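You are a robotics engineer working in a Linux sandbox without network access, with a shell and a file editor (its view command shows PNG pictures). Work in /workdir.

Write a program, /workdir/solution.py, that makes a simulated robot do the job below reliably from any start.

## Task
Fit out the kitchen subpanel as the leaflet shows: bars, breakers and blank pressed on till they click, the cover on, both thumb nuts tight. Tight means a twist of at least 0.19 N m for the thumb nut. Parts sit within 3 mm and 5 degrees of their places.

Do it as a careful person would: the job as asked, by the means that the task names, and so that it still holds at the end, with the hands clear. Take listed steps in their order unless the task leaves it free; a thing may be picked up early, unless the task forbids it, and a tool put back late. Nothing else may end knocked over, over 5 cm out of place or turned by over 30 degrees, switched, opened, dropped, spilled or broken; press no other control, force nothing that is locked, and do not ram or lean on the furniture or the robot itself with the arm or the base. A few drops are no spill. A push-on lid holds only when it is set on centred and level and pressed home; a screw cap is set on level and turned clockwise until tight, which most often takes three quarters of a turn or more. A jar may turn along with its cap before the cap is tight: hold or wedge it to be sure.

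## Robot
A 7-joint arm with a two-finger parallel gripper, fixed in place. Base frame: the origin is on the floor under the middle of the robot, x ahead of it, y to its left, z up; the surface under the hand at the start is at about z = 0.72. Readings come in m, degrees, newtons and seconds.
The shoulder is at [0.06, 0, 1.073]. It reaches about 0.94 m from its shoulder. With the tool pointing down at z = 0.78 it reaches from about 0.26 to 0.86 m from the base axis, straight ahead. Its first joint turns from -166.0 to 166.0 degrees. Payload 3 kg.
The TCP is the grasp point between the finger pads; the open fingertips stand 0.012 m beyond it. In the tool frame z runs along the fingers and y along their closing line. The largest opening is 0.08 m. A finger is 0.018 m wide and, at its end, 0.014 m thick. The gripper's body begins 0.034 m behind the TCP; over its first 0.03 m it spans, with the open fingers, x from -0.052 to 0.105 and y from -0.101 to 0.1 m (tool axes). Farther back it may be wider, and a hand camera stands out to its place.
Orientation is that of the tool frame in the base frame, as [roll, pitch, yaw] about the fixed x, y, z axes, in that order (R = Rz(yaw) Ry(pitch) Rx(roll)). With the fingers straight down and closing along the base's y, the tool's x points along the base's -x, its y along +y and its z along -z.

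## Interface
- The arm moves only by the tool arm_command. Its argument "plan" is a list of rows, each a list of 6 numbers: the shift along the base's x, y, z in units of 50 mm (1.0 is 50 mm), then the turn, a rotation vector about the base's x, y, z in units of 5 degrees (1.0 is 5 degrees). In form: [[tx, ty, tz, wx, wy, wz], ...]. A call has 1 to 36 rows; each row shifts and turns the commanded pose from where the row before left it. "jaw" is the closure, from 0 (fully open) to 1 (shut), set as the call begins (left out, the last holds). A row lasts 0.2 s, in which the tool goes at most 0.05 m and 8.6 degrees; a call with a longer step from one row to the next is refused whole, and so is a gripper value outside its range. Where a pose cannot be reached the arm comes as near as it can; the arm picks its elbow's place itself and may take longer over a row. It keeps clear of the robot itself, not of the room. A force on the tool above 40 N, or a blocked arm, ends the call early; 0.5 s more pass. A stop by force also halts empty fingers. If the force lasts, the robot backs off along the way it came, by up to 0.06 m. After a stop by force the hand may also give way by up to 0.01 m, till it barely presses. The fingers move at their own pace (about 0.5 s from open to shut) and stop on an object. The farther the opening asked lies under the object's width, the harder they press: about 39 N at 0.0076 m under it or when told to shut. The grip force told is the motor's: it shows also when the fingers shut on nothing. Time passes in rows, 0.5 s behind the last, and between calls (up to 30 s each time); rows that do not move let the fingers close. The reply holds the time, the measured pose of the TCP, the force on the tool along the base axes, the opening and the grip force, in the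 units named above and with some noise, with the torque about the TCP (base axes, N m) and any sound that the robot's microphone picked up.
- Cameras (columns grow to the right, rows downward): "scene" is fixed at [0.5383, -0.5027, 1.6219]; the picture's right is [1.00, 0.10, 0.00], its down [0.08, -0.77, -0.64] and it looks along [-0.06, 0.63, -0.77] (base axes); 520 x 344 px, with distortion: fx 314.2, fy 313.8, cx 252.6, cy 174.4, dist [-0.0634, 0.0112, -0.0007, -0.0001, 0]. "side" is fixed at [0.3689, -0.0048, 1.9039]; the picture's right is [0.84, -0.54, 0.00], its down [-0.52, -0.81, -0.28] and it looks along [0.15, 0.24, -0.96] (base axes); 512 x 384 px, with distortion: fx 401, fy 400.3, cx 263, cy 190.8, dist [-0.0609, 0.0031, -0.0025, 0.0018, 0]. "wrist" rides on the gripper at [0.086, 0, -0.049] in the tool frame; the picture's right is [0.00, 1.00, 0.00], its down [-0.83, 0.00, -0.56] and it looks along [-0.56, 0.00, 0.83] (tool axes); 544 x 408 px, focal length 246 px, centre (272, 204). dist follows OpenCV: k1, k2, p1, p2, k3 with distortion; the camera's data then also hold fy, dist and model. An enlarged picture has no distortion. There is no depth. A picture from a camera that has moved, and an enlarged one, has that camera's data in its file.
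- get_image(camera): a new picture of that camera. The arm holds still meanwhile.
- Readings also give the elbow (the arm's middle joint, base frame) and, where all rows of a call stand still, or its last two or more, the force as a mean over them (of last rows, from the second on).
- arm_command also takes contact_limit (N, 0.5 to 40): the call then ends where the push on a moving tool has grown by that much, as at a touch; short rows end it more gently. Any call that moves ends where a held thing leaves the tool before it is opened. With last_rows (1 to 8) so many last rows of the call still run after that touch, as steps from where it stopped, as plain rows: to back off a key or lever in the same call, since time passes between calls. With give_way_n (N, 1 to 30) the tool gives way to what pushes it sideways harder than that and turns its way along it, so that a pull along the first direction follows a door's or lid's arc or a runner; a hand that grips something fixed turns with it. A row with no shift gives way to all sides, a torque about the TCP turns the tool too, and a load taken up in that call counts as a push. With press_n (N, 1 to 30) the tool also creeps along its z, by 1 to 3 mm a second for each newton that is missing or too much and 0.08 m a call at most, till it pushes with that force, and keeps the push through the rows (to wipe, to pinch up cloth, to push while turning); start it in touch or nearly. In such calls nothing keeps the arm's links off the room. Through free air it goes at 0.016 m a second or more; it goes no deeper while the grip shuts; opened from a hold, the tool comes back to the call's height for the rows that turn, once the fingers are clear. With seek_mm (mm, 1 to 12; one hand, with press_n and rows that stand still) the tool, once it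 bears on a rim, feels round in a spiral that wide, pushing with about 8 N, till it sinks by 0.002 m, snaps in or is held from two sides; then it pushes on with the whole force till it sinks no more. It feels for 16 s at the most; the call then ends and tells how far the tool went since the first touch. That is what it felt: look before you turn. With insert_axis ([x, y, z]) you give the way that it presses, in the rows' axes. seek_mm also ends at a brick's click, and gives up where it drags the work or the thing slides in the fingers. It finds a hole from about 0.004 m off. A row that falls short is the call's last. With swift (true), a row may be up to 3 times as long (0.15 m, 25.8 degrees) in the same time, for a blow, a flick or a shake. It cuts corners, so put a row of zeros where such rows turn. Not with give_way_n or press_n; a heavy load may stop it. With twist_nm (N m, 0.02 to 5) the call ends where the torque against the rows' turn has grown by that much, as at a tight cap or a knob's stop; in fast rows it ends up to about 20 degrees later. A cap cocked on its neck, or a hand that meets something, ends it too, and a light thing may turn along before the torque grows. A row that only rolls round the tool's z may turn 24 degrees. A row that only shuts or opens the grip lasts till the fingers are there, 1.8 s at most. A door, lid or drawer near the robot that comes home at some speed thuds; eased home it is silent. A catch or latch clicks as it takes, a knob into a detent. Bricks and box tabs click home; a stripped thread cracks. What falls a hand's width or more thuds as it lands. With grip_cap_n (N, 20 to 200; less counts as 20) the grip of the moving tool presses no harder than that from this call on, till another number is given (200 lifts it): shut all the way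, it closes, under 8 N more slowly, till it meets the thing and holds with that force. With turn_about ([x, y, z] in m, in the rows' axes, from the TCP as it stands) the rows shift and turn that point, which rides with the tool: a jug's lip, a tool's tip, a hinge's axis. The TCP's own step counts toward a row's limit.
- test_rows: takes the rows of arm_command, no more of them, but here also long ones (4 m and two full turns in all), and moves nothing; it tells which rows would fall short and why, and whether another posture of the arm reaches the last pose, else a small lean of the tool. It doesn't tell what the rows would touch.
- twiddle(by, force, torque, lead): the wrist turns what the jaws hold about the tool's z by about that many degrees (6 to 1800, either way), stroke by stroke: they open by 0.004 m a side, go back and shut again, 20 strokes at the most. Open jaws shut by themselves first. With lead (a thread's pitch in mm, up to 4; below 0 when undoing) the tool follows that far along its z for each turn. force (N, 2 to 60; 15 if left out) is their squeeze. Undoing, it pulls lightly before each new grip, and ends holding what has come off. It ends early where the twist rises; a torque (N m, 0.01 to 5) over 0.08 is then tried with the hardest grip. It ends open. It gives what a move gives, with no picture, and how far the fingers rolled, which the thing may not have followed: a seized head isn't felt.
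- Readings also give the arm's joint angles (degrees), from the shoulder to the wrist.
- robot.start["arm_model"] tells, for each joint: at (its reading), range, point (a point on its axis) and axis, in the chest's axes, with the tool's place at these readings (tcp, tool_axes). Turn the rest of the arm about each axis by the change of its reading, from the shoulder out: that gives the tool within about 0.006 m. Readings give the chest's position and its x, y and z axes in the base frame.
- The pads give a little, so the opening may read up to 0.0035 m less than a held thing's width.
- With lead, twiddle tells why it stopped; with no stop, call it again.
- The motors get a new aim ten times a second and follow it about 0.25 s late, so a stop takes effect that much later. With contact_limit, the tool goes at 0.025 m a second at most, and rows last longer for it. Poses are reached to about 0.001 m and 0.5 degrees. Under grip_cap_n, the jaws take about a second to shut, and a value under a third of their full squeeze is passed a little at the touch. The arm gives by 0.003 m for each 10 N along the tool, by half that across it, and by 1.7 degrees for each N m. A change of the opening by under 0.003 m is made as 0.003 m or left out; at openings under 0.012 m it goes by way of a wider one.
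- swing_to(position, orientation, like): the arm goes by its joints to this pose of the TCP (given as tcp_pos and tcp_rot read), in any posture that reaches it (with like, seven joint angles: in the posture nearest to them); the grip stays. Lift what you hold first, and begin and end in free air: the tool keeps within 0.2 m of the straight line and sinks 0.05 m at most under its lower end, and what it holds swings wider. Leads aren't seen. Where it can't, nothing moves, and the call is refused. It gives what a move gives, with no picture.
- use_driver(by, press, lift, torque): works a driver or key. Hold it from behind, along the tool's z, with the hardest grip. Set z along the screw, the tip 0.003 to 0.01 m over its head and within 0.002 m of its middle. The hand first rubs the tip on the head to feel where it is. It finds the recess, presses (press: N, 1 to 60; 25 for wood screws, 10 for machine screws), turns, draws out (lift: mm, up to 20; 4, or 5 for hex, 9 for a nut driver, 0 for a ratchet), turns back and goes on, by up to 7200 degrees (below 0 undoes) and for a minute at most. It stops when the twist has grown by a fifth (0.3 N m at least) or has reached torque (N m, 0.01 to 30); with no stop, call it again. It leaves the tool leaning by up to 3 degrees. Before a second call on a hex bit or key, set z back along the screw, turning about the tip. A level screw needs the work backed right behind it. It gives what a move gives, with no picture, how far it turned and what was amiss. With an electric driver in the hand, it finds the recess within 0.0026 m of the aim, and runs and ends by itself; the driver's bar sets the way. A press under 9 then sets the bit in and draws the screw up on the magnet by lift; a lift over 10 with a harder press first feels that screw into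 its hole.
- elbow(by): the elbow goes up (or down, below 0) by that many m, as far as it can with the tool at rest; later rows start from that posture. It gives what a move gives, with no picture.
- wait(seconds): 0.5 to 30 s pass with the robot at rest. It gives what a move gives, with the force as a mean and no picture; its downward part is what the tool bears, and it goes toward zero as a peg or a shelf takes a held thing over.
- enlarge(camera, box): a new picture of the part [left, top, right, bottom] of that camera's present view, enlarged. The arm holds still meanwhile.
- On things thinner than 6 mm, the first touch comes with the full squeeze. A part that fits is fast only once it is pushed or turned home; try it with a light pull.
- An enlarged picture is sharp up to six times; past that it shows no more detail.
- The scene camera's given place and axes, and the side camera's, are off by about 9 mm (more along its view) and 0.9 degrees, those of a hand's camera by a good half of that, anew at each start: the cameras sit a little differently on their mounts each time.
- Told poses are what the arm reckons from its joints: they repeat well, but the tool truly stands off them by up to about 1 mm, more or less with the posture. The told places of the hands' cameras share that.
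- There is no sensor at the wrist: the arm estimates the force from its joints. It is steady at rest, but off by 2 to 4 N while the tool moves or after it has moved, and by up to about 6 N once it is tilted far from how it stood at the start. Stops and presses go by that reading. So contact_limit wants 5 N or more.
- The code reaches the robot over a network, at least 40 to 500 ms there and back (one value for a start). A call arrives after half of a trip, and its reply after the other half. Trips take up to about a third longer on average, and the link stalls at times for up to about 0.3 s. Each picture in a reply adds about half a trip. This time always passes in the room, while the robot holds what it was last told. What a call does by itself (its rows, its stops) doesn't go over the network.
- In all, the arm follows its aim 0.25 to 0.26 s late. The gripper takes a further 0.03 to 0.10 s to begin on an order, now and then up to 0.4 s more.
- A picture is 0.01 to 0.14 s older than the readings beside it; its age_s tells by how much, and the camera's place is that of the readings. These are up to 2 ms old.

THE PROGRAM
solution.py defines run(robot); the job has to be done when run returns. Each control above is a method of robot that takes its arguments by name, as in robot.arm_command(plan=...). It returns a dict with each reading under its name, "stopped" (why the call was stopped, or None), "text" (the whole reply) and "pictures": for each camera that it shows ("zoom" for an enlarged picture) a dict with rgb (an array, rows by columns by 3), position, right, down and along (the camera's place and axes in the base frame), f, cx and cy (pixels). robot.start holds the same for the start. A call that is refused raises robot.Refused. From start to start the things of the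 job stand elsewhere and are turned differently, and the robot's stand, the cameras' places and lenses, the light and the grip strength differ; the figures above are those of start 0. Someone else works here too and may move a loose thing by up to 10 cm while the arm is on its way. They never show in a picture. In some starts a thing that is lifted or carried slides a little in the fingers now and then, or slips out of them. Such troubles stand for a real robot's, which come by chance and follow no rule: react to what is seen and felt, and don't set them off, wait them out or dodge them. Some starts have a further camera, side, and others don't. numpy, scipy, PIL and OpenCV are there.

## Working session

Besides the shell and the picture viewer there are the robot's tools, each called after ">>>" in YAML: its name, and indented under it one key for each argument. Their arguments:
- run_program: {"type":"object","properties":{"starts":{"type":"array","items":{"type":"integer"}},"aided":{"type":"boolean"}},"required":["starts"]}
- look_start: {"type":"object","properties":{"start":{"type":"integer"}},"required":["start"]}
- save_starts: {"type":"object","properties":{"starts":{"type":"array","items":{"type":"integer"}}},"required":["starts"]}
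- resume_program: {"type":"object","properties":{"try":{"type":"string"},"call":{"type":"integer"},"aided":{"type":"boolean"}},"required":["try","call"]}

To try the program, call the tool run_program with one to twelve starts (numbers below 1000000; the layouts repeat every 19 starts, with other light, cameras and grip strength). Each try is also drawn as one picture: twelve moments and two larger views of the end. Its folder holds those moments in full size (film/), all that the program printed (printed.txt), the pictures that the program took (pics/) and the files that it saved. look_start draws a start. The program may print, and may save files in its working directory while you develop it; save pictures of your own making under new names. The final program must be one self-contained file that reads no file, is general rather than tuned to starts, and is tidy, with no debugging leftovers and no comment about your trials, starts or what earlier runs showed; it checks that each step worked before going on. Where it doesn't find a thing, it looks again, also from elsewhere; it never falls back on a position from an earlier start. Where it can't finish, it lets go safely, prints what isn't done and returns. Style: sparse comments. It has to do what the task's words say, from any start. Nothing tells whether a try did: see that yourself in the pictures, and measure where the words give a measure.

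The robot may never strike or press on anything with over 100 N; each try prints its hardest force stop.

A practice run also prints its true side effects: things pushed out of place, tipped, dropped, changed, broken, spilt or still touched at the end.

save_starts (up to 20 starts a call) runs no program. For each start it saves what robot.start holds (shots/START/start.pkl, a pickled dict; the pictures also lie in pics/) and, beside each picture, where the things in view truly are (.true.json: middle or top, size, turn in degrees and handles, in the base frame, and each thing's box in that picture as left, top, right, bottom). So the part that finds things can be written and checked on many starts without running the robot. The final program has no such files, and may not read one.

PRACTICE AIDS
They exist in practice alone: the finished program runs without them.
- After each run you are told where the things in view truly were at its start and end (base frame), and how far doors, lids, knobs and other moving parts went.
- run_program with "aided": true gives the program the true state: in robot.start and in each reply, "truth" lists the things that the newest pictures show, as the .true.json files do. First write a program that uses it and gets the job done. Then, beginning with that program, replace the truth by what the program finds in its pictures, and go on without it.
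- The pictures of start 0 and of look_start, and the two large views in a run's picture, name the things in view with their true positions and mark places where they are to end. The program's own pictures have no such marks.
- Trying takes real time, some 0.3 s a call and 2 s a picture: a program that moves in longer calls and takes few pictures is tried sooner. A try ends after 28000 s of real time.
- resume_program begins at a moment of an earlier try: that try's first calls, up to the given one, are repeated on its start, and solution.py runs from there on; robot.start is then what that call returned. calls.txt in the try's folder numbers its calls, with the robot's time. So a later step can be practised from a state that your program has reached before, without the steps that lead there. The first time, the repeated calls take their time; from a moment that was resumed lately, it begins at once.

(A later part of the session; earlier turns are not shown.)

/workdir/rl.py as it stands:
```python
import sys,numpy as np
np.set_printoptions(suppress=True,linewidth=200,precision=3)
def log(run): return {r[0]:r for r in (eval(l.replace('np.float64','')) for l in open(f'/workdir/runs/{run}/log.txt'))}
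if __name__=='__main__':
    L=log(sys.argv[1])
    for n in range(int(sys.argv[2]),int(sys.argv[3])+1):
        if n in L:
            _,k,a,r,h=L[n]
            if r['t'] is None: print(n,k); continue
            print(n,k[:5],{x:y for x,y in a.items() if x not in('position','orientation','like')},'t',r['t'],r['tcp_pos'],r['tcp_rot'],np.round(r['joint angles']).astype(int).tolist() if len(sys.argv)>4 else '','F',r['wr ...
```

>>> run_program:
  starts: [13,14,15,16,17,18,1,19,22,26,29]

```text
start 13: the program ran to its end; ended at 569 s after 375 calls; force stops 0; side effects: none; picture: runs/032_start13/film.png
truly, at the start (base frame, m): subpanel cover middle [0.773, 0.028, 0.737], turned -155.0 degrees; neutral bar middle [0.3, 0.696, 0.728], turned 46.0 degrees; ground bar middle [0.231, 0.517, 0.728], turned 78.0 degrees; double breaker middle [0.405, 0.576, 0.745], turned 145.0 degrees; red breaker middle [0.474, 0.485, 0.732], turned -75.0 degrees; blue breaker middle [0.216, 0.317, 0.732], turned 145.0 degrees; yellow breaker middle [0.566, 0.374, 0.754], turned -122.0 degrees; yellow breaker middle [0.287, 0.223, 0.732], turned 64.0 degrees; red breaker middle [0.116, 0.438, 0.732], turned -142.0 degrees; blue breaker middle [0.154, 0.581, 0.732], turned 167.0 degrees; thumb nut middle [0.346, 0.156, 0.728], turned 140.0 degrees; thumb nut middle [0.291, 0.363, 0.728], turned 78.0 degrees; filler blank middle [0.097, 0.659, 0.732], turned -116.0 degrees
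truly, at the end (base frame, m): subpanel cover middle [0.773, 0.028, 0.737], turned -155.0 degrees; neutral bar middle [0.525, 0.312, 0.746], turned -45.0 degrees; ground bar middle [0.423, 0.211, 0.746], turned -45.0 degrees; double breaker middle [0.41, 0.325, 0.776], turned -45.0 degrees; red breaker middle [0.437, 0.298, 0.776], turned -45.0 degrees; blue breaker middle [0.216, 0.317, 0.732], turned 145.0 degrees; yellow breaker middle [0.492, 0.243, 0.776], turned -46.0 degrees; yellow breaker middle [0.287, 0.223, 0.732], turned 64.0 degrees; red breaker middle [0.154, 0.44, 0.732], turned 170.0 degrees; blue breaker middle [0.456, 0.28, 0.776], turned -45.0 degrees; thumb nut middle [0.346, 0.156, 0.728], turned 140.0 degrees; thumb nut middle [0.291, 0.363, 0.728], turned 78.0 degrees; filler blank middle [0.097, 0.659, 0.732], turned -116.0 degrees
Trouble: the arm did not arrive (stopped in row 3: the held thing left the tool; the commanded pose is now the measured one).
Trouble: the arm did not arrive (the held thing left the tool; the commanded pose is now the measured one).
Trouble: the yellow breaker cannot be got at.
Trouble: the yellow breaker cannot be got at.
Trouble: the yellow breaker cannot be got at.
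Trouble: the yellow breaker cannot be got at.
Trouble: the yellow breaker cannot be got at.
Trouble: the yellow breaker cannot be got at.
Trouble: the yellow breaker cannot be got at.
Trouble: the yellow breaker cannot be got at.
Trouble: the yellow breaker cannot be got at.
Trouble: the yellow breaker cannot be got at.
Trouble: the yellow breaker cannot be got at.
Trouble: the yellow breaker cannot be got at.
Giving up: the yellow breaker cannot be got at. Not fitted: yellow breaker, red breaker, blue breaker, cover, thumb nut, thumb nut, blank.

start 14: the program ran to its end; ended at 1251 s after 791 calls; force stops 0; side effects: none; picture: runs/032_start14/film.png
truly, at the start (base frame, m): subpanel cover middle [0.202, -0.522, 0.737], turned -168.0 degrees; neutral bar middle [0.891, -0.021, 0.728], turned 164.0 degrees; ground bar middle [0.589, 0.094, 0.728], turned -135.0 degrees; double breaker middle [0.402, -0.11, 0.745], turned -21.0 degrees; red breaker middle [0.705, 0.147, 0.732], turned 169.0 degrees; blue breaker middle [0.73, -0.263, 0.732], turned 136.0 degrees; yellow breaker middle [0.737, -0.007, 0.732], turned 48.0 degrees; yellow breaker middle [0.668, -0.109, 0.732], turned 15.0 degrees; red breaker middle [0.819, 0.096, 0.732], turned -157.0 degrees; blue breaker middle [0.458, 0.007, 0.732], turned 119.0 degrees; thumb nut middle [0.275, -0.248, 0.728], turned -99.0 degrees; thumb nut middle [0.547, -0.08, 0.728], turned -144.0 degrees; filler blank middle [0.596, 0.02, 0.732], turned -52.0 degrees
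truly, at the end (base frame, m): subpanel cover middle [0.474, -0.262, 0.805], turned 45.0 degrees; neutral bar middle [0.525, -0.313, 0.746], turned -135.0 degrees; ground bar middle [0.423, -0.211, 0.746], turned -135.0 degrees; double breaker middle [0.538, -0.198, 0.776], turned -135.0 degrees; red breaker middle [0.51, -0.225, 0.776], turned -135.0 degrees; blue breaker middle [0.492, -0.243, 0.776], turned -135.0 degrees; yellow breaker middle [0.456, -0.28, 0.776], turned -135.0 degrees; yellow breaker middle [0.437, -0.298, 0.776], turned -135.0 degrees; red breaker middle [0.419, -0.316, 0.776], turned -135.0 degrees; blue breaker middle [0.401, -0.335, 0.776], turned -135.0 degrees; thumb nut middle [0.571, -0.164, 0.799], turned 160.0 degrees; thumb nut middle [0.376, -0.359, 0.799], turned -124.0 degrees; filler blank middle [0.474, -0.262, 0.799], turned 44.0 degrees
The subpanel is fitted out.

start 15: the program ran to its end; ended at 1692 s after 871 calls; force stops 0; side effects: none; picture: runs/032_start15/film.png
truly, at the start (base frame, m): subpanel cover middle [0.509, -0.239, 0.737], turned -165.0 degrees; neutral bar middle [0.507, 0.554, 0.728], turned -102.0 degrees; ground bar middle [0.405, 0.474, 0.728], turned 97.0 degrees; double breaker middle [0.764, 0.244, 0.745], turned 23.0 degrees; red breaker middle [0.689, 0.507, 0.732], turned -43.0 degrees; blue breaker middle [0.485, 0.315, 0.732], turned 112.0 degrees; yellow breaker middle [0.416, 0.611, 0.732], turned 168.0 degrees; yellow breaker middle [0.473, 0.425, 0.732], turned 4.0 degrees; red breaker middle [0.646, 0.303, 0.732], turned -85.0 degrees; blue breaker middle [0.321, 0.405, 0.732], turned -157.0 degrees; thumb nut middle [0.374, 0.239, 0.728], turned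 72.0 degrees; thumb nut middle [0.385, 0.129, 0.728], turned -74.0 degrees; filler blank middle [0.617, 0.389, 0.732], turned -146.0 degrees
truly, at the end (base frame, m): subpanel cover middle [0.52, 0.101, 0.805], turned -90.0 degrees; neutral bar middle [0.592, 0.1, 0.746], turned -90.0 degrees; ground bar middle [0.448, 0.1, 0.746], turned 90.0 degrees; double breaker middle [0.52, 0.19, 0.776], turned -90.0 degrees; red breaker middle [0.52, 0.023, 0.776], turned -90.0 degrees; blue breaker middle [0.52, 0.126, 0.776], turned -90.0 degrees; yellow breaker middle [0.52, 0.048, 0.776], turned -90.0 degrees; yellow breaker middle [0.52, 0.074, 0.776], turned -90.0 degrees; red breaker middle [0.52, 0.152, 0.776], turned -90.0 degrees; blue breaker middle [0.52, -0.003, 0.776], turned -90.0 degrees; thumb nut middle [0.52, 0.238, 0.799], turned -28.0 degrees; thumb nut middle [0.52, -0.038, 0.799], turned 89.0 degrees; filler blank middle [0.52, 0.101, 0.799], turned 90.0 degrees
Trouble: the yellow breaker is not where it was.
The subpanel is fitted out.

start 16: the program ran to its end; ended at 1891 s after 1128 calls; force stops 0; side effects: none; picture: runs/032_start16/film.png
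truly, at the start (base frame, m): subpanel cover middle [0.586, 0.213, 0.737], turned 40.0 degrees; neutral bar middle [0.21, 0.692, 0.728], turned 114.0 degrees; ground bar middle [0.136, 0.823, 0.728], turned 50.0 degrees; double breaker middle [0.307, 0.784, 0.745], turned 61.0 degrees; red breaker middle [0.365, 0.643, 0.732], turned 141.0 degrees; blue breaker middle [-0.025, 0.465, 0.732], turned -126.0 degrees; yellow breaker middle [0.1, 0.389, 0.732], turned -8.0 degrees; yellow breaker middle [0.116, 0.637, 0.732], turned 30.0 degrees; red breaker middle [-0.082, 0.634, 0.732], turned 178.0 degrees; blue breaker middle [0.056, 0.534, 0.732], turned -85.0 degrees; thumb nut middle [0.333, 0.173, 0.728], turned -70.0 degrees; thumb nut middle [0.207, 0.318, 0.728], turned -35.0 degrees; filler blank middle [0.022, 0.728, 0.732], turned -78.0 degrees
truly, at the end (base frame, m): subpanel cover middle [0.333, 0.403, 0.805], turned 135.0 degrees; neutral bar middle [0.383, 0.454, 0.746], turned 135.0 degrees; ground bar middle [0.281, 0.352, 0.746], turned 135.0 degrees; double breaker middle [0.268, 0.467, 0.776], turned -45.0 degrees; red breaker middle [0.296, 0.44, 0.776], turned -45.0 degrees; blue breaker middle [0.405, 0.33, 0.776], turned -45.0 degrees; yellow breaker middle [0.351, 0.385, 0.775], turned -45.0 degrees; yellow breaker middle [0.369, 0.367, 0.776], turned -45.0 degrees; red breaker middle [0.387, 0.348, 0.776], turned -45.0 degrees; blue breaker middle [0.314, 0.421, 0.776], turned -45.0 degrees; thumb nut middle [0.235, 0.501, 0.799], turned -161.0 degrees; thumb nut middle [0.43, 0.305, 0.799], turned 10.0 degrees; filler blank middle [0.333, 0.403, 0.799], turned -45.0 degrees
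Trouble: the arm did not arrive (the held thing left the tool; the commanded pose is now the measured one).
Trouble: something is in the way of the yellow breaker.
Trouble: the arm did not arrive (the held thing left the tool; the commanded pose is now the measured one).
Trouble: the red breaker met something over its place.
Trouble: the arm did not arrive (the held thing left the tool; the commanded pose is now the measured one).
Trouble: the arm did not arrive (the held thing left the tool; the commanded pose is now the measured one).
Trouble: the thumb nut slipped out.
Trouble: the blank slipped out.
The subpanel is fitted out.

start 17: the program ran to its end; ended at 3438 s after 1601 calls; force stops 0; side effects: none; picture: runs/032_start17/film.png
truly, at the start (base frame, m): subpanel cover middle [0.494, -0.428, 0.737], turned 78.0 degrees; neutral bar middle [0.404, 0.213, 0.728], turned 62.0 degrees; ground bar middle [0.539, 0.44, 0.728], turned 108.0 degrees; double breaker middle [0.845, 0.147, 0.745], turned 5.0 degrees; red breaker middle [0.393, 0.347, 0.732], turned -40.0 degrees; blue breaker middle [0.716, 0.141, 0.732], turned 169.0 degrees; yellow breaker middle [0.383, 0.461, 0.732], turned -100.0 degrees; yellow breaker middle [0.638, 0.159, 0.732], turned -102.0 degrees; red breaker middle [0.636, 0.327, 0.732], turned 147.0 degrees; blue breaker middle [0.36, 0.061, 0.732], turned 3.0 degrees; thumb nut middle [0.368, -0.109, 0.728], turned 64.0 degrees; thumb nut middle [0.335, 0.166, 0.728], turned -101.0 degrees; filler blank middle [0.526, 0.178, 0.732], turned -134.0 degrees
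truly, at the end (base frame, m): subpanel cover middle [0.494, -0.428, 0.737], turned 78.0 degrees; neutral bar middle [0.592, -0.05, 0.747], turned 90.0 degrees; ground bar middle [0.448, -0.05, 0.746], turned 90.0 degrees; double breaker middle [0.845, 0.147, 0.745], turned 5.0 degrees; red breaker middle [0.393, 0.347, 0.732], turned -40.0 degrees; blue breaker middle [0.716, 0.141, 0.732], turned 169.0 degrees; yellow breaker middle [0.383, 0.461, 0.732], turned -100.0 degrees; yellow breaker middle [0.638, 0.159, 0.732], turned -102.0 degrees; red breaker middle [0.636, 0.327, 0.732], turned 147.0 degrees; blue breaker middle [0.36, 0.061, 0.732], turned 3.0 degrees; thumb nut middle [0.368, -0.109, 0.728], turned 64.0 degrees; thumb nut middle [0.335, 0.166, 0.728], turned -101.0 degrees; filler blank middle [0.526, 0.178, 0.732], turned -134.0 degrees
Trouble: the arm did not arrive (stopped in row 1: the held thing left the tool; the commanded pose is now the measured one).
Trouble: the neutral bar is not to be found.
Trouble: the neutral bar is not to be found.
Trouble: the neutral bar is not to be found.
Trouble: the neutral bar is not to be found.
Trouble: the neutral bar is not to be found.
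Trouble: the neutral bar is not to be found.
Trouble: the neutral bar is not to be found.
Trouble: the neutral bar is not to be found.
Trouble: the neutral bar is not to be found.
Trouble: the neutral bar is not to be found.
Trouble: the neutral bar is not to be found.
Giving up: the neutral bar is not to be found. Not fitted: neutral bar, double breaker, red breaker, blue breaker, yellow breaker, yellow breaker, red breaker, blue breaker, cover, thumb nut, thumb nut, blank.

start 18: the program ran to its end; ended at 1382 s after 887 calls; force stops 0; side effects: none; picture: runs/032_start18/film.png
truly, at the start (base frame, m): subpanel cover middle [0.64, -0.371, 0.737], turned -97.0 degrees; neutral bar middle [0.662, 0.521, 0.728], turned 151.0 degrees; ground bar middle [0.403, 0.404, 0.728], turned 0.0 degrees; double breaker middle [0.479, 0.529, 0.745], turned 104.0 degrees; red breaker middle [0.395, 0.319, 0.732], turned 127.0 degrees; blue breaker middle [0.333, 0.072, 0.732], turned -143.0 degrees; yellow breaker middle [0.378, 0.199, 0.732], turned 161.0 degrees; yellow breaker middle [0.678, -0.037, 0.732], turned 159.0 degrees; red breaker middle [0.529, 0.275, 0.732], turned -102.0 degrees; blue breaker middle [0.699, 0.161, 0.732], turned -148.0 degrees; thumb nut middle [0.306, 0.176, 0.728], turned -48.0 degrees; thumb nut middle [0.338, -0.113, 0.728], turned -100.0 degrees; filler blank middle [0.654, 0.34, 0.732], turned -45.0 degrees
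truly, at the end (base frame, m): subpanel cover middle [0.521, -0.001, 0.805], turned -90.0 degrees; neutral bar middle [0.592, 0.0, 0.746], turned -90.0 degrees; ground bar middle [0.448, 0.0, 0.746], turned -90.0 degrees; double breaker middle [0.52, 0.09, 0.776], turned -90.0 degrees; red breaker middle [0.52, 0.052, 0.776], turned -90.0 degrees; blue breaker middle [0.52, -0.103, 0.776], turned -90.0 degrees; yellow breaker middle [0.52, -0.052, 0.776], turned -90.0 degrees; yellow breaker middle [0.52, -0.026, 0.776], turned -90.0 degrees; red breaker middle [0.52, -0.077, 0.776], turned -90.0 degrees; blue breaker middle [0.52, 0.026, 0.776], turned -90.0 degrees; thumb nut middle [0.52, -0.138, 0.799], turned -174.0 degrees; thumb nut middle [0.52, 0.138, 0.799], turned 5.0 degrees; filler blank middle [0.521, -0.001, 0.799], turned -90.0 degrees
Trouble: the double breaker is not where it was.
The subpanel is fitted out.

start 1: the program ran to its end; ended at 1708 s after 831 calls; force stops 0; side effects: none; picture: runs/032_start1/film.png
truly, at the start (base frame, m): subpanel cover middle [0.604, -0.311, 0.737], turned -8.0 degrees; neutral bar middle [0.416, 0.361, 0.728], turned -6.0 degrees; ground bar middle [0.632, 0.406, 0.728], turned 122.0 degrees; double breaker middle [0.74, 0.396, 0.745], turned -64.0 degrees; red breaker middle [0.71, 0.274, 0.732], turned -117.0 degrees; blue breaker middle [0.487, 0.438, 0.732], turned 112.0 degrees; yellow breaker middle [0.33, 0.525, 0.732], turned -132.0 degrees; yellow breaker middle [0.591, 0.298, 0.732], turned 23.0 degrees; red breaker middle [0.518, 0.583, 0.732], turned 58.0 degrees; blue breaker middle [0.341, 0.125, 0.732], turned -82.0 degrees; thumb nut middle [0.321, 0.236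, 0.728], turned -142.0 degrees; thumb nut middle [0.397, -0.147, 0.728], turned -41.0 degrees; filler blank middle [0.414, 0.269, 0.732], turned 125.0 degrees
truly, at the end (base frame, m): subpanel cover middle [0.521, 0.05, 0.805], turned 90.0 degrees; neutral bar middle [0.592, 0.05, 0.746], turned -90.0 degrees; ground bar middle [0.448, 0.05, 0.746], turned 90.0 degrees; double breaker middle [0.52, 0.14, 0.776], turned -90.0 degrees; red breaker middle [0.52, 0.102, 0.776], turned -90.0 degrees; blue breaker middle [0.52, 0.076, 0.776], turned -90.0 degrees; yellow breaker middle [0.52, -0.002, 0.776], turned -90.0 degrees; yellow breaker middle [0.52, 0.024, 0.776], turned -90.0 degrees; red breaker middle [0.52, -0.027, 0.776], turned -90.0 degrees; blue breaker middle [0.52, -0.053, 0.776], turned -90.0 degrees; thumb nut middle [0.52, -0.088, 0.799], turned 109.0 degrees; thumb nut middle [0.52, 0.188, 0.799], turned 4.0 degrees; filler blank middle [0.521, 0.05, 0.799], turned -90.0 degrees
The subpanel is fitted out.

start 19: the program ran to its end; ended at 1535 s after 870 calls; force stops 0; side effects: none; picture: runs/032_start19/film.png
truly, at the start (base frame, m): subpanel cover middle [0.798, 0.002, 0.737], turned -57.0 degrees; neutral bar middle [0.277, 0.646, 0.728], turned -178.0 degrees; ground bar middle [0.174, 0.471, 0.728], turned -140.0 degrees; double breaker middle [0.545, 0.647, 0.745], turned -55.0 degrees; red breaker middle [0.62, 0.386, 0.754], turned 37.0 degrees; blue breaker middle [0.455, 0.519, 0.732], turned 157.0 degrees; yellow breaker middle [0.375, 0.183, 0.732], turned -106.0 degrees; yellow breaker middle [0.573, 0.489, 0.732], turned 165.0 degrees; red breaker middle [0.133, 0.593, 0.732], turned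 142.0 degrees; blue breaker middle [0.256, 0.349, 0.732], turned -147.0 degrees; thumb nut middle [0.188, 0.385, 0.728], turned 110.0 degrees; thumb nut middle [0.53, 0.075, 0.728], turned -146.0 degrees; filler blank middle [0.368, 0.381, 0.732], turned 126.0 degrees
truly, at the end (base frame, m): subpanel cover middle [0.545, 0.261, 0.805], turned 135.0 degrees; neutral bar middle [0.595, 0.312, 0.746], turned -45.0 degrees; ground bar middle [0.494, 0.211, 0.746], turned -45.0 degrees; double breaker middle [0.481, 0.325, 0.776], turned -45.0 degrees; red breaker middle [0.508, 0.298, 0.776], turned -45.0 degrees; blue breaker middle [0.617, 0.189, 0.776], turned -45.0 degrees; yellow breaker middle [0.563, 0.243, 0.776], turned -45.0 degrees; yellow breaker middle [0.581, 0.225, 0.776], turned -45.0 degrees; red breaker middle [0.599, 0.207, 0.776], turned -45.0 degrees; blue breaker middle [0.526, 0.28, 0.776], turned -45.0 degrees; thumb nut middle [0.447, 0.359, 0.799], turned 19.0 degrees; thumb nut middle [0.642, 0.164, 0.799], turned 53.0 degrees; filler blank middle [0.545, 0.261, 0.799], turned 135.0 degrees
Trouble: the neutral bar is not where it was.
Trouble: the neutral bar did not click.
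The subpanel is fitted out.

start 22: the program ran to its end; ended at 3046 s after 1541 calls; force stops 0; side effects: none; picture: runs/032_start22/film.png
truly, at the start (base frame, m): subpanel cover middle [0.158, -0.606, 0.737], turned 53.0 degrees; neutral bar middle [0.556, 0.014, 0.728], turned -86.0 degrees; ground bar middle [0.683, -0.074, 0.728], turned -23.0 degrees; double breaker middle [0.674, -0.361, 0.745], turned -117.0 degrees; red breaker middle [0.411, -0.132, 0.754], turned 136.0 degrees; blue breaker middle [0.647, 0.142, 0.732], turned 107.0 degrees; yellow breaker middle [0.554, -0.217, 0.754], turned 35.0 degrees; yellow breaker middle [0.879, -0.137, 0.732], turned -91.0 degrees; red breaker middle [0.581, -0.115, 0.732], turned -1.0 degrees; blue breaker middle [0.779, 0.038, 0.732], turned 116.0 degrees; thumb nut middle [0.465, -0.008, 0.728], turned -49.0 degrees; thumb nut middle [0.198, -0.282, 0.728], turned 151.0 degrees; filler blank middle [0.626, -0.283, 0.732], turned 56.0 degrees
truly, at the end (base frame, m): subpanel cover middle [0.158, -0.606, 0.737], turned 53.0 degrees; neutral bar middle [0.454, -0.383, 0.747], turned 45.0 degrees; ground bar middle [0.352, -0.281, 0.746], turned 45.0 degrees; double breaker middle [0.674, -0.361, 0.745], turned -117.0 degrees; red breaker middle [0.411, -0.132, 0.754], turned 136.0 degrees; blue breaker middle [0.647, 0.142, 0.732], turned 107.0 degrees; yellow breaker middle [0.554, -0.217, 0.754], turned 35.0 degrees; yellow breaker middle [0.879, -0.137, 0.732], turned -91.0 degrees; red breaker middle [0.581, -0.115, 0.732], turned -1.0 degrees; blue breaker middle [0.779, 0.038, 0.732], turned 116.0 degrees; thumb nut middle [0.465, -0.008, 0.728], turned -49.0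 degrees; thumb nut middle [0.198, -0.282, 0.728], turned 151.0 degrees; filler blank middle [0.626, -0.283, 0.732], turned 56.0 degrees
Trouble: the neutral bar slipped out.
Trouble: the neutral bar is not to be found.
Trouble: the neutral bar is not to be found.
Trouble: the neutral bar is not to be found.
Trouble: the neutral bar is not to be found.
Trouble: the neutral bar is not to be found.
Trouble: the neutral bar is not to be found.
Trouble: the neutral bar is not to be found.
Trouble: the neutral bar is not to be found.
Trouble: the neutral bar is not to be found.
Trouble: the neutral bar is not to be found.
Trouble: the neutral bar is not to be found.
Giving up: the neutral bar is not to be found. Not fitted: neutral bar, double breaker, red breaker, blue breaker, yellow breaker, yellow breaker, red breaker, blue breaker, cover, thumb nut, thumb nut, blank.

start 26: the program ran to its end; ended at 1554 s after 846 calls; force stops 0; side effects: none; picture: runs/032_start26/film.png
truly, at the start (base frame, m): subpanel cover middle [0.814, -0.093, 0.737], turned 35.0 degrees; neutral bar middle [0.198, 0.527, 0.728], turned -47.0 degrees; ground bar middle [0.161, 0.487, 0.728], turned -56.0 degrees; double breaker middle [0.351, 0.654, 0.745], turned 44.0 degrees; red breaker middle [0.117, 0.405, 0.732], turned -166.0 degrees; blue breaker middle [0.31, 0.533, 0.732], turned 133.0 degrees; yellow breaker middle [0.342, 0.368, 0.732], turned 70.0 degrees; yellow breaker middle [0.417, 0.479, 0.732], turned -58.0 degrees; red breaker middle [0.254, 0.277, 0.732], turned -78.0 degrees; blue breaker middle [0.457, 0.404, 0.732], turned 161.0 degrees; thumb nut middle [0.655, 0.038, 0.728], turned 120.0 degrees; thumb nut middle [0.418, 0.323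, 0.728], turned 139.0 degrees; filler blank middle [0.483, 0.618, 0.732], turned 22.0 degrees
truly, at the end (base frame, m): subpanel cover middle [0.545, 0.19, 0.805], turned 135.0 degrees; neutral bar middle [0.595, 0.242, 0.746], turned -45.0 degrees; ground bar middle [0.494, 0.14, 0.746], turned -45.0 degrees; double breaker middle [0.481, 0.255, 0.776], turned -45.0 degrees; red breaker middle [0.508, 0.227, 0.776], turned -45.0 degrees; blue breaker middle [0.526, 0.209, 0.776], turned -45.0 degrees; yellow breaker middle [0.581, 0.154, 0.776], turned -45.0 degrees; yellow breaker middle [0.563, 0.173, 0.776], turned -45.0 degrees; red breaker middle [0.599, 0.136, 0.776], turned -45.0 degrees; blue breaker middle [0.617, 0.118, 0.776], turned -45.0 degrees; thumb nut middle [0.447, 0.288, 0.799], turned 65.0 degrees; thumb nut middle [0.642, 0.093, 0.799], turned -157.0 degrees; filler blank middle [0.545, 0.19, 0.799], turned 135.0 degrees
Trouble: the arm did not arrive (the held thing left the tool; the commanded pose is now the measured one).
Trouble: the blue breaker slipped out.
Trouble: the yellow breaker met something over its place.
The subpanel is fitted out.

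start 29: the program ran to its end; ended at 1563 s after 848 calls; force stops 0; side effects: none; picture: runs/032_start29/film.png
truly, at the start (base frame, m): subpanel cover middle [0.678, 0.116, 0.737], turned -141.0 degrees; neutral bar middle [-0.062, 0.589, 0.728], turned -166.0 degrees; ground bar middle [0.05, 0.539, 0.73], turned 34.0 degrees; double breaker middle [0.506, 0.515, 0.745], turned 78.0 degrees; red breaker middle [0.291, 0.501, 0.754], turned -61.0 degrees; blue breaker middle [0.199, 0.506, 0.732], turned 160.0 degrees; yellow breaker middle [0.332, 0.675, 0.732], turned 38.0 degrees; yellow breaker middle [0.087, 0.718, 0.732], turned -80.0 degrees; red breaker middle [0.114, 0.445, 0.754], turned -41.0 degrees; blue breaker middle [0.17, 0.403, 0.732], turned 161.0 degrees; thumb nut middle [0.255, 0.231, 0.728], turned 11.0 degrees; thumb nut middle [0.363, 0.175, 0.728], turned 123.0 degrees; filler blank middle [0.216, 0.626, 0.732], turned 93.0 degrees
truly, at the end (base frame, m): subpanel cover middle [0.403, 0.331, 0.805], turned -45.0 degrees; neutral bar middle [0.454, 0.383, 0.746], turned 135.0 degrees; ground bar middle [0.352, 0.281, 0.746], turned 135.0 degrees; double breaker middle [0.339, 0.396, 0.776], turned -45.0 degrees; red breaker middle [0.458, 0.278, 0.776], turned -45.0 degrees; blue breaker middle [0.385, 0.351, 0.776], turned -45.0 degrees; yellow breaker middle [0.421, 0.314, 0.776], turned -45.0 degrees; yellow breaker middle [0.44, 0.296, 0.776], turned -45.0 degrees; red breaker middle [0.367, 0.369, 0.776], turned -45.0 degrees; blue breaker middle [0.476, 0.259, 0.776], turned -45.0 degrees; thumb nut middle [0.306, 0.43, 0.799], turned 152.0 degrees; thumb nut middle [0.501, 0.235, 0.799],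 turned 48.0 degrees; filler blank middle [0.403, 0.331, 0.799], turned 135.0 degrees
Trouble: the arm did not arrive (stopped in row 1: the held thing left the tool; the commanded pose is now the measured one).
Trouble: the ground bar slipped out.
Trouble: the arm did not arrive (the held thing left the tool; the commanded pose is now the measured one).
The subpanel is fitted out.
```

```bash
cd /workdir; for s in 17 22; do echo == $s; grep -n -m1 -B9 -A12 '!!' runs/032_start$s/trace.txt | cut -c1-150; done; echo == 13; tail -n 62 runs/032_start13/trace.txt | head -34 | cut -c1-150; grep stock runs/032_start13/trace.txt
```

```text
== 17
12-  press 12 z 762.3 F 10.3 snaps 0 pops 0 n100
13-  press 20 z 761.4 F 17.7 snaps 1 pops 0 n101
14-checkpoint 1 104
15-neutral bar
16-  inspect True neu [-262. -115.] rest1 n108
17-  roll done n118
18-  inspect True neu [-269. -127.] rest0 n127
19-  take tilt 0 w 11.6 gap 11.3 grip 32.4 F -1.2 n134
20-  lower_to: TROUBLE the arm did not arrive (stopped in row 1: the held thing left the tool; the commanded pose is now the measured one) n137
21:  !! the arm did not arrive (stopped in row 1: the held thing left the tool; the commanded pose is now the measured one) n137
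22-  forget neu [ 0. 72.] rest0 n137
23-  route via 2 n246
24-  !! the neutral bar is not to be found n287
25-  route via 2 n382
26-  !! the neutral bar is not to be found n417
27-  route via 2 n515
28-  !! the neutral bar is not to be found n552
29-  route via 2 n648
30-  !! the neutral bar is not to be found n683
31-  route via 2 n778
32-  !! the neutral bar is not to be found n814
33-  route via 2 n912
== 22
13-checkpoint 1 96
14-neutral bar
15-  inspect True neu [-353. -136.] rest1 n100
16-  roll done n110
17-  inspect True neu [-365. -127.] rest0 n113
18-  take tilt 0 w 11.6 gap 11.2 grip 42.0 F -1.0 n120
19-  sight hand 0.82 [-0.2  0.2 -0.1  0.3 -0.6 -0.1] panel 0.79 [ 0.4  0.  -0. ] n125
20-  sight hand 0.49 [ -1.    0.3   6.3   0.4 -14.2  -0.3] panel 0.86 [-0.  -0.2 -0. ] n127
21-  lower_to: TROUBLE the neutral bar slipped out n129
22:  !! the neutral bar slipped out n129
23-  forget neu [-3. 72.] rest0 n129
24-  route via 2 n233
25-  !! the neutral bar is not to be found n267
26-  route via 2 n356
27-  !! the neutral bar is not to be found n394
28-  route via 2 n485
29-  !! the neutral bar is not to be found n524
30-  route via 2 n616
31-  !! the neutral bar is not to be found n652
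32-  route via 2 n742
33-  !! the neutral bar is not to be found n777
34-  route via 2 n867
== 13
  take tilt 14 w 44.0 gap 43.7 grip 33.9 F -0.8 n206
  set_down tilt 7 ag 0.72 inhand [-5.7  0.1  1.6 -0.7  7.2  0.2] n214
  inspect True red [-349.  143.] rest2 n217
  take tilt 20 w 44.0 gap 43.9 grip 34.0 F -1.3 n224
  set_down tilt 70 ag 0.95 inhand [ 0.5 -0.3  0.8 -0.1 -0.2 -0.3] n233
  inspect True red [-301.   70.] rest0 n236
  take tilt 0 w 44.0 gap 43.7 grip 33.9 F -0.9 n243
  sight hand 0.82 [ 0.7 -0.4  0.6 -0.1 -1.4 -0.4] panel 0.86 [-0.2 -0.2  0. ] n247
  sight hand 0.83 [ 0.8 -0.4  0.6 -0.1 -2.  -0.4] panel 0.90 [ 0.3 -0.3  0. ] n249
  lower_to touch 0.7 n251
  press 12 z 800.8 F 10.05 snaps 3 pops 0 n252
  press 20 z 800.1 F 17.14 snaps 4 pops 0 n253
checkpoint 4 256
blue breaker
  inspect True blu [-453.   -0.] rest2 n259
  take tilt 13 w 44.0 gap 43.9 grip 34.1 F -1.0 n266
  set_down tilt 9 ag 0.71 inhand [-0.6  0.1  2.4  0.2  3.6 -0.1] n273
  inspect True blu [-374.   44.] rest2 n276
  take tilt 20 w 44.0 gap 43.9 grip 34.1 F -0.6 n284
  set_down tilt 70 ag 0.95 inhand [-0.2 -0.4  1.1 -0.2 -0.2 -0.3] n293
  inspect True blu [-376.   -5.] rest0 n296
  take tilt 0 w 44.0 gap 43.7 grip 34.0 F -1.1 n303
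  sight hand 0.80 [ 0.9 -0.4  1.1 -0.2 -1.1 -0. ] panel 0.92 [-0.2  0.1 -0.1] n307
  sight hand 0.83 [ 1.2 -0.3  1.  -0.1 -2.  -0.1] panel 0.99 [ 0. -0.  0.] n309
  lower_to touch 1.0 n311
  press 12 z 800.3 F 9.48 snaps 5 pops 0 n312
checkpoint 5 315
yellow breaker
  inspect True yel [-14. 145.] rest0 n318
  take tilt 0 w 44.0 gap 43.7 grip 33.7 F -0.9 n325
  sight hand 0.74 [-0.7 -0.2  3.5 -0.1  0.3 -0.5] panel 0.84 [-0.3 -0.   0. ] n329
  sight hand 0.76 [-0.6 -0.3  3.3 -0.3  0.3 -0.6] panel 0.79 [ 0.1 -0.1  0. ] n331
  lower_to touch 1.2 n333
  press 12 z 804.1 F 9.16 snaps 5 pops 0 n334
stock ['lea [-66. 358.] rest0', 'cov [377.  46.] rest0', 'dou [-271.  174.] rest2', 'red [-378. -128.] rest2', 'red [-158.  158.] rest1', 'blu [-453.   -0.] rest2', 'blu [-222. -143.] rest2', 'yel [-106. -159.] rest2', 'yel [-15. 145.] rest0', 'gro [-353.    9.] rest1', 'thu [-201.  -57.] rest0', 'thu [ -16. -165.] rest0', 'neu [-431.  184.] rest1', 'bla [-549.   15.] rest0'] lacking []
```

```bash
cd /workdir && echo == 16; grep -B4 -A7 'met something\|in the way' runs/032_start16/trace.txt | cut -c1-140; echo == 26; grep -B4 -A7 'met something' runs/032_start26/trace.txt | cut -c1-140; echo == 19; grep -B10 -A14 'did not click' runs/032_start19/trace.txt | cut -c1-140; grep -h "^cpu\|EXC" runs/032_*/trace.txt
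```

```text
== 16
  inspect True yel [-155. -174.] rest2 n355
  take tilt 0 w 45.4 gap 46.0 grip 36.2 F -3.0 n362
  set_down tilt 1 ag 0.86 inhand [-0.4  0.   0.3  0.1  0.8  0.1] n371
  inspect True yel [-299.  145.] rest2 n374
  take: TROUBLE something is in the way of the yellow breaker n377
  !! something is in the way of the yellow breaker n377
  inspect True yel [-299.  145.] rest2 n381
  take tilt 13 w 44.0 gap 43.4 grip 36.1 F -1.6 n388
  set_down tilt 77 ag 0.94 inhand [-0.6  0.4  1.   0.1  0.4  0.3] n398
  inspect True yel [-300.   94.] rest0 n401
  take tilt 0 w 44.0 gap 43.4 grip 36.1 F -1.2 n408
  lower_to: TROUBLE the arm did not arrive (the held thing left the tool; the commanded pose is now the measured one) n410
  !! the arm did not arrive (the held thing left the tool; the commanded pose is now the measured one) n410
--
  set_down tilt 47 ag 0.85 inhand [-0.7  0.5  1.2  0.3  0.8 -0.1] n555
  inspect True red [-299.   46.] rest0 n562
  take tilt 0 w 44.0 gap 43.6 grip 36.0 F -1.5 n569
  sight hand 0.61 [-1.1  0.4  0.5  0.2  2.3  0.1] panel 0.74 [ 0.4 -0.4  0. ] n573
  lower_to: TROUBLE the red breaker met something over its place n574
  !! the red breaker met something over its place n574
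  set_down: TROUBLE the arm did not arrive (the held thing left the tool; the commanded pose is now the measured one) n576
  forget red [-253.  123.] rest0 n576
  inspect True red [-237.   94.] rest1 n584
  inspect True red [-237.   95.] rest1 n587
  take tilt 0 w 44.0 gap 43.4 grip 35.9 F -0.3 n595
  forget bla [-447.   11.] rest0 n597
  set_down tilt 0 ag 0.95 inhand [-0.8  0.5  1.   0.2  0.5  0.3] n602
== 26
  set_down tilt 63 ag 0.88 inhand [ 0.6 -0.3  0.6 -0.2 -0.8 -0.2] n392
  inspect True yel [-326.   -5.] rest0 n395
  take tilt 0 w 44.0 gap 43.5 grip 32.5 F 1.4 n402
  sight hand 0.65 [ 2.  -0.  -1.   0.  -9.3 -0.2] panel 0.90 [ 0.2 -0.5 -0. ] n406
  lower_to: TROUBLE the yellow breaker met something over its place n407
  !! the yellow breaker met something over its place n407
  set_down tilt 0 ag 0.80 inhand [ 0.2 -0.1  1.2 -0.3  0.1 -0.2] n418
  inspect True yel [-424.  121.] rest0 n421
  take tilt 0 w 44.0 gap 43.5 grip 32.7 F -0.8 n428
  sight hand 0.81 [ 0.7 -0.1  0.8 -0.  -1.1 -0.2] panel 0.91 [ 0.1 -0.6 -0. ] n432
  sight hand 0.81 [ 0.4 -0.1  1.1 -0.  -0.7 -0.3] panel 0.79 [ 0.1 -0.6 -0. ] n434
  lower_to touch 0.9 n436
  press 12 z 800.9 F 9.57 snaps 6 pops 0 n437
== 19
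  inspect True neu [-391.   43.] rest0 n125
  take tilt 0 w 11.6 gap 11.3 grip 29.2 F -2.4 n132
  sight hand 0.76 [-1.   0.2  0.7  0.2 -0.4  0.1] panel 0.78 [-0.1 -0.2  0. ] n137
  sight hand 0.76 [-1.7  0.2  1.1 -0.2 -0.9  0.2] panel 0.78 [ 0.  -0.3 -0. ] n139
  lower_to touch 8.4 n141
  press 12 z 762.4 F 8.7 snaps 1 pops 0 n142
  press 12 z 762.1 F 10.23 snaps 1 pops 0 n143
  press 20 z 762.0 F 18.77 snaps 1 pops 0 n144
  press 26 z 762.0 F 24.85 snaps 1 pops 0 n145
  press 30 z 761.9 F 28.85 snaps 1 pops 0 n146
  !! the neutral bar did not click n147
  set_down tilt 1 ag 0.76 inhand [-1.7  0.2  1.1 -0.2 -0.9  0.2] n154
  inspect True neu [-388.  116.] rest0 n160
  take tilt 0 w 11.6 gap 11.3 grip 28.8 F 0.1 n167
  sight hand 0.86 [ 0.9  0.2  0.7  0.3 -0.1 -0.1] panel 0.79 [-0.2 -0.   0. ] n171
  sight hand 0.86 [ 0.9  0.3  0.9  0.7 -0.5  0. ] panel 0.81 [-0.  -0.3  0. ] n173
  lower_to touch 2.4 n175
  press 12 z 761.3 F 10.11 snaps 1 pops 0 n176
  press 20 z 761.1 F 18.47 snaps 1 pops 0 n177
  press 26 z 760.3 F 25.02 snaps 2 pops 0 n178
checkpoint 2 181
double breaker
  inspect True dou [-273.  272.] rest1 n184
  take tilt 44 w 44.0 gap 43.7 grip 29.5 F -3.1 n193
  set_down tilt 47 ag 0.87 inhand [-0.6  0.   2.5 -0.   1.1 -0.4] n203
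cpu 81 MB 214
cpu 106 MB 219
cpu 88 MB 210
cpu 95 MB 212
cpu 191 MB 211
cpu 993 MB 289
cpu 96 MB 221
cpu 95 MB 219
cpu 1042 MB 287
cpu 107 MB 221
cpu 107 MB 214
```

```bash
cd /workdir; cat showc.py; python3 rl.py 032_start17 135 150 | cut -c1-150 | grep -n "get_im\|enlar" ; python3 rl.py 032_start22 129 142 | cut -c1-150 | grep "get_im\|enlar"
```

```text
exec(open('/workdir/replay.py').read())
import sys
ims=[]
for arg in sys.argv[3:]:
    run,ns=arg.split(':'); L=rl.log(run); P=dict(zip([n for n in sorted(L) if L[n][1] in('get_image','enlarge')],pics(run)))
    for n in eval('['+ns+']'):
        n=max(m for m in P if m<=n); im=cv2.resize(cv2.imread(P[n]),(544,408)); cv2.putText(im,f'{run[9:]}:{n}',(3,24),0,0.8,(0,255,255),2); ims.append(im)
mont(ims,'/workdir/v/a.png',int(sys.argv[1]),float(sys.argv[2]))
6:140 get_image
8:142 get_image
11:145 enlarge
13:147 enlarge
15:149 enlarge
132 get_image
134 get_image
137 get_image
139 enlarge
141 enlarge
```

```bash
cd /workdir && python3 showc.py 2 0.95 032_start17:140,142 032_start22:132,134
```

```text
(no output)
```

View /workdir/v/a.png

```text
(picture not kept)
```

```bash
cd /workdir && sed -n 1,41p src/d_seek.py; sed -n 20,166p src/c_fit.py
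```

```text
# ---------------------------------------------------------------- finding things by their tones

def ramp(v, zero, one):
    return ((v - zero) / (one - zero)).clip(0, 1)


def bench_colour(pixels, percentile):
    """The colour of the bench top among the pixels, to undo the camera's cast and brightness."""
    r, g, b = pixels.T.astype(np.float32)
    warmth = (r - b) / (r + 1)
    woody = (r > g) & (g > b) & (r > 70) & (warmth < 0.6)
    return np.median(pixels[woody & (warmth > np.percentile(warmth[woody], percentile))], 0)


def tone_maps(rgb, wood):
    """Per pixel, how much (0 to 255) it looks like each tone."""
    rgb = cv2.GaussianBlur(rgb.astype(np.float32), (0, 0), 0.6)
    gain = np.float32([1.0, 0.83, 0.62] / wood)
    glare = ramp(rgb.max(2, keepdims=True), 235, 255)
    hue, sat, val = cv2.split(cv2.cvtColor(rgb * (gain * (1 - glare) + gain.mean() * glare), cv2.COLOR_RGB2HSV))

    def band(centre, full, none):
        return ramp(abs(wrap(hue - centre)), none, full)

    lit = ramp(val, 0.15, 0.28)
    maps = {
        WOOD: band(33, 9, 18) * ramp(sat, 0.16, 0.26) * ramp(sat, 0.62, 0.52) * ramp(val, 0.3, 0.5),
        DARK: np.maximum(ramp(val, 0.62, 0.42) * ramp(sat, 0.42, 0.26), ramp(val, 0.26, 0.16)),
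        RED: band(0, 9, 17) * ramp(sat, 0.35, 0.55) * lit,
        BLUE: band(220, 20, 35) * ramp(sat, 0.25, 0.42) * lit,
        GREEN: band(128, 30, 50) * ramp(sat, 0.2, 0.35) * lit,
        YELLOW: band(50, 8, 15) * ramp(sat, 0.42, 0.58) * ramp(val, 0.3, 0.5),
        COPPER: band(20, 7, 14) * ramp(sat, 0.44, 0.58) * lit,
        BRASS: np.maximum(band(42, 11, 19) * ramp(sat, 0.52, 0.66) * lit,
                          band(54, 10, 16) * ramp(sat, 0.06, 0.15) * ramp(val, 1.1, 1.25)),
        WHITE: ramp(sat, 0.24, 0.14) * ramp(val, 0.75, 1.0),
        GREY: ramp(sat, 0.24, 0.14) * ramp(val, 0.3, 0.45)}
    maps[DULL] = np.maximum(maps[DARK], maps[GREY])
    return np.dstack([(maps[tone] * 255).astype(np.uint8) for tone in range(len(maps))])
        return self.told @ self.mount

    def pixels(self, local):
        return self.f * local[..., :2] / local[..., 2:].clip(1e-3) + self.middle

    def project(self, points):
        return self.pixels(apply(inv(self.pose), points))

    def inside(self, uv, margin=0):
        return ((uv > margin) & (uv < self.size - 1 - margin)).all(-1)

    def on_plane(self, uv, z):
        pose = self.pose
        rays = np.c_[(np.atleast_2d(uv) - self.middle) / self.f, np.ones(np.size(uv) // 2)] @ pose[:3, :3].T
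        return pose[:3, 3] + rays * ((z - pose[2, 3]) / rays[:, 2:].clip(None, -1e-3))

    def blocked(self, points, others):
        """Which of the points lie behind the fingers or behind one of others, given as (shape, pose)."""
        eye = self.pose[:3, 3]
        hidden = np.zeros(len(points), bool)
        if len(points):
            rays = unit(points - eye)
            for shape, T in list(others) + fingers(self.tool, self.gap):
                to = apply(T, shape.centre) - eye
                near = np.linalg.norm(np.cross(rays, to), axis=1) < shape.radius + 2 * MM
                if near.any():
                    back = inv(T)
                    hidden[near] |= shape.hides(apply(back, points[near]), apply(back, eye), 0.8 * MM)
        return hidden


def sample(image, uv):
    flat = uv.reshape(-1, uv.shape[-2], 2).astype(np.float32)
    out = cv2.remap(image, flat, None, cv2.INTER_LINEAR, borderMode=cv2.BORDER_REPLICATE)
    return out.reshape(uv.shape[:-1] + image.shape[2:]).astype(np.float32)


class Edges:
    """The edges of a shape that one view shows, and where they are found in it."""

    def __init__(self, view, shape, T, others):
        self.view, self.shape = view, shape
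        index = shape.outline(apply(inv(T), view.pose[:3, 3]))
        world = apply(T, shape.points[index])
        keep = view.inside(view.project(world), 4)
        keep[keep] = ~view.blocked(world[keep], others)
        self.index = index[keep]

    def search(self, T, reach):
        """Looks across each edge, as far as reach (m), for the strongest step."""
        view = self.view
        M = inv(view.pose) @ T
        local = apply(M, self.shape.points[self.index])
        uv = view.pixels(local)
        along = view.pixels(local + self.shape.tangents[self.index] @ M[:3, :3].T * 1e-4) - uv
        self.scale = view.f / local[:, 2]
        lengthwise = np.linalg.norm(along, axis=1) / (1e-4 * self.scale)
        along = unit(along + 1e-12)
        self.normal = along[:, ::-1] * [1, -1]
        pixels = max(reach * np.median(self.scale), 1.5)
        steps = np.arange(-np.ceil(pixels) - 2, np.ceil(pixels) + 3)
        grid = uv[:, None] + steps[:, None] * self.normal[:, None]
        profile = sum(sample(view.smooth, grid + k * along[:, None]) for k in (-1.5, 0, 1.5)) / (3 * 128)
        slope = np.linalg.norm(profile[:, 2:] - profile[:, :-2], axis=2) / 2
        mid = slope[:, 1:-1]
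        peaks = (mid >= slope[:, :-2]) & (mid > slope[:, 2:])
        merit = peaks * np.sqrt(mid) * np.exp(-0.5 * (steps[2:-2] / (0.7 * pixels)) ** 2)
        k, rows = merit.argmax(1) + 1, np.arange(len(uv))
        a, b, c = slope[rows, k - 1], slope[rows, k], slope[rows, k + 1]
        offset = steps[k + 1] + (0.5 * (a - c) / np.minimum(a - 2 * b + c, -1e-6)).clip(-0.5, 0.5)
        self.found = uv + offset[:, None] * self.normal
        self.weight = (merit.max(1) > 0) * (lengthwise > 0.25) * ((b - 1.5) / 8).clip(0, 1)
        self.sigma = max(0.3 * pixels, 0.5)

    def equations(self, T):
        """Misfits (pixels) and their rates by a twist of the shape and by one of the camera."""
        M = inv(self.view.pose) @ T
        points = self.shape.points[self.index]
        local = apply(M, points)
        misfit = ((self.found - self.view.pixels(local)) * self.normal).sum(1)
        pull = np.c_[self.normal, -(self.normal * local[:, :2]).sum(1) / local[:, 2]] * (self.view.f / local[:, 2:])
        own = pull @ M[:3, :3]
        weight = self.weight / (1 + (misfit / self.sigma) ** 2) ** 2 / self.sigma ** 2
        return misfit, weight, np.c_[own, np.cross(points, own)], -np.c_[pull, np.cross(local, pull)]

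    def agreement(self, T):
        """Per point, how well an edge of the picture lies on the model's."""
        misfit = self.equations(T)[0]
        return (self.weight > 0.1) * (abs(misfit) < np.maximum(0.9, 0.45 * MM * self.scale))


def slack(xy, z, tilt, yaw):
    """How far (mm, degrees) a pose may be off along and about the base's axes."""
    return np.r_[np.array([xy, xy, z]) * MM, np.radians([tilt, tilt, yaw])]


def fit(views, shape, T, loose, reaches=(4, 2, 1, 0.6), others=(), axes=np.eye(3)):
    """Moves the shape onto the edges in the views. Gives the pose and the share of edge points that agree."""
    start, edges = T, []
    basis = np.kron(np.eye(2), axes.T @ T[:3, :3])
    prior = basis.T @ np.diag(loose ** -2.0) @ basis * 20
    for reach in reaches:
        edges = [e for e in (Edges(v, shape, T, others) for v in views) if len(e.index) > 8]
        for _ in range(2):
            for e in edges:
                e.search(T, reach * MM)
            for _ in range(2):
                H, g = prior.copy(), -prior @ untwist(inv(start) @ T)
                for e in edges:
                    misfit, weight, J, _ = e.equations(T)
                    H += J.T @ (J * weight[:, None])
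                    g += J.T @ (weight * misfit)
                T = T @ twist(np.linalg.solve(H, g))
    return T, np.concatenate([e.agreement(T) for e in edges]).mean() if edges else 0.0


def fit_part(views, kind, T, *args):
    """Like fit. A nut counts as round: it keeps the turn that it is given."""
    if kind is not NUT:
        return fit(views, kind.shape, T, *args)
    found, agreement = max((fit(views, kind.shape, T @ spin(EZ, yaw), *args) for yaw in (0, 10, 20)), key=lambda f: f[1])
    return found @ spin(EZ, heading((inv(found) @ T)[:, 0])), agreement


def calibrate(views, shape, T):
    """Fits the camera's mount and a fixed shape's pose together; each view may be off a little besides."""
    mount, start, told = views[0].mount, T, [v.told for v in views]
    sizes = [slack(30, 1, 0.01, 10), slack(8, 8, 0.5, 0.5)] + [slack(0.1, 0.1, 0.015, 0.015)] * len(views)
    prior = np.diag(np.concatenate(sizes) ** -2.0)
    for reach in (18, 14, 10, 7, 5, 3, 2, 1.2, 0.8, 0.6):
        edges = [Edges(v, shape, T, ()) for v in views]
        for _ in range(4):
            off = [inv(start) @ T, mount] + [inv(U) @ v.told for U, v in zip(told, views)]
            H, g = prior.copy(), -prior @ np.concatenate([untwist(U) for U in off])
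            for i, e in enumerate(edges):
                if len(e.index) > 8:
                    e.search(T, reach * MM)
                    misfit, weight, J, C = e.equations(T)
                    A = np.zeros((len(misfit), len(g)))
                    A[:, :12], A[:, 12 + 6 * i:18 + 6 * i] = np.c_[J, C], C
                    H += A.T @ (A * weight[:, None])
                    g += A.T @ (weight * misfit)
            steps = [twist(v) for v in np.linalg.solve(H, g).reshape(-1, 6)]
            T, mount[:] = T @ steps[0], mount @ steps[1]
            for view, step in zip(views, steps[2:]):
                view.told = view.told @ step
    return T, np.concatenate([e.agreement(T) for e in edges if len(e.index) > 8]).mean()
```

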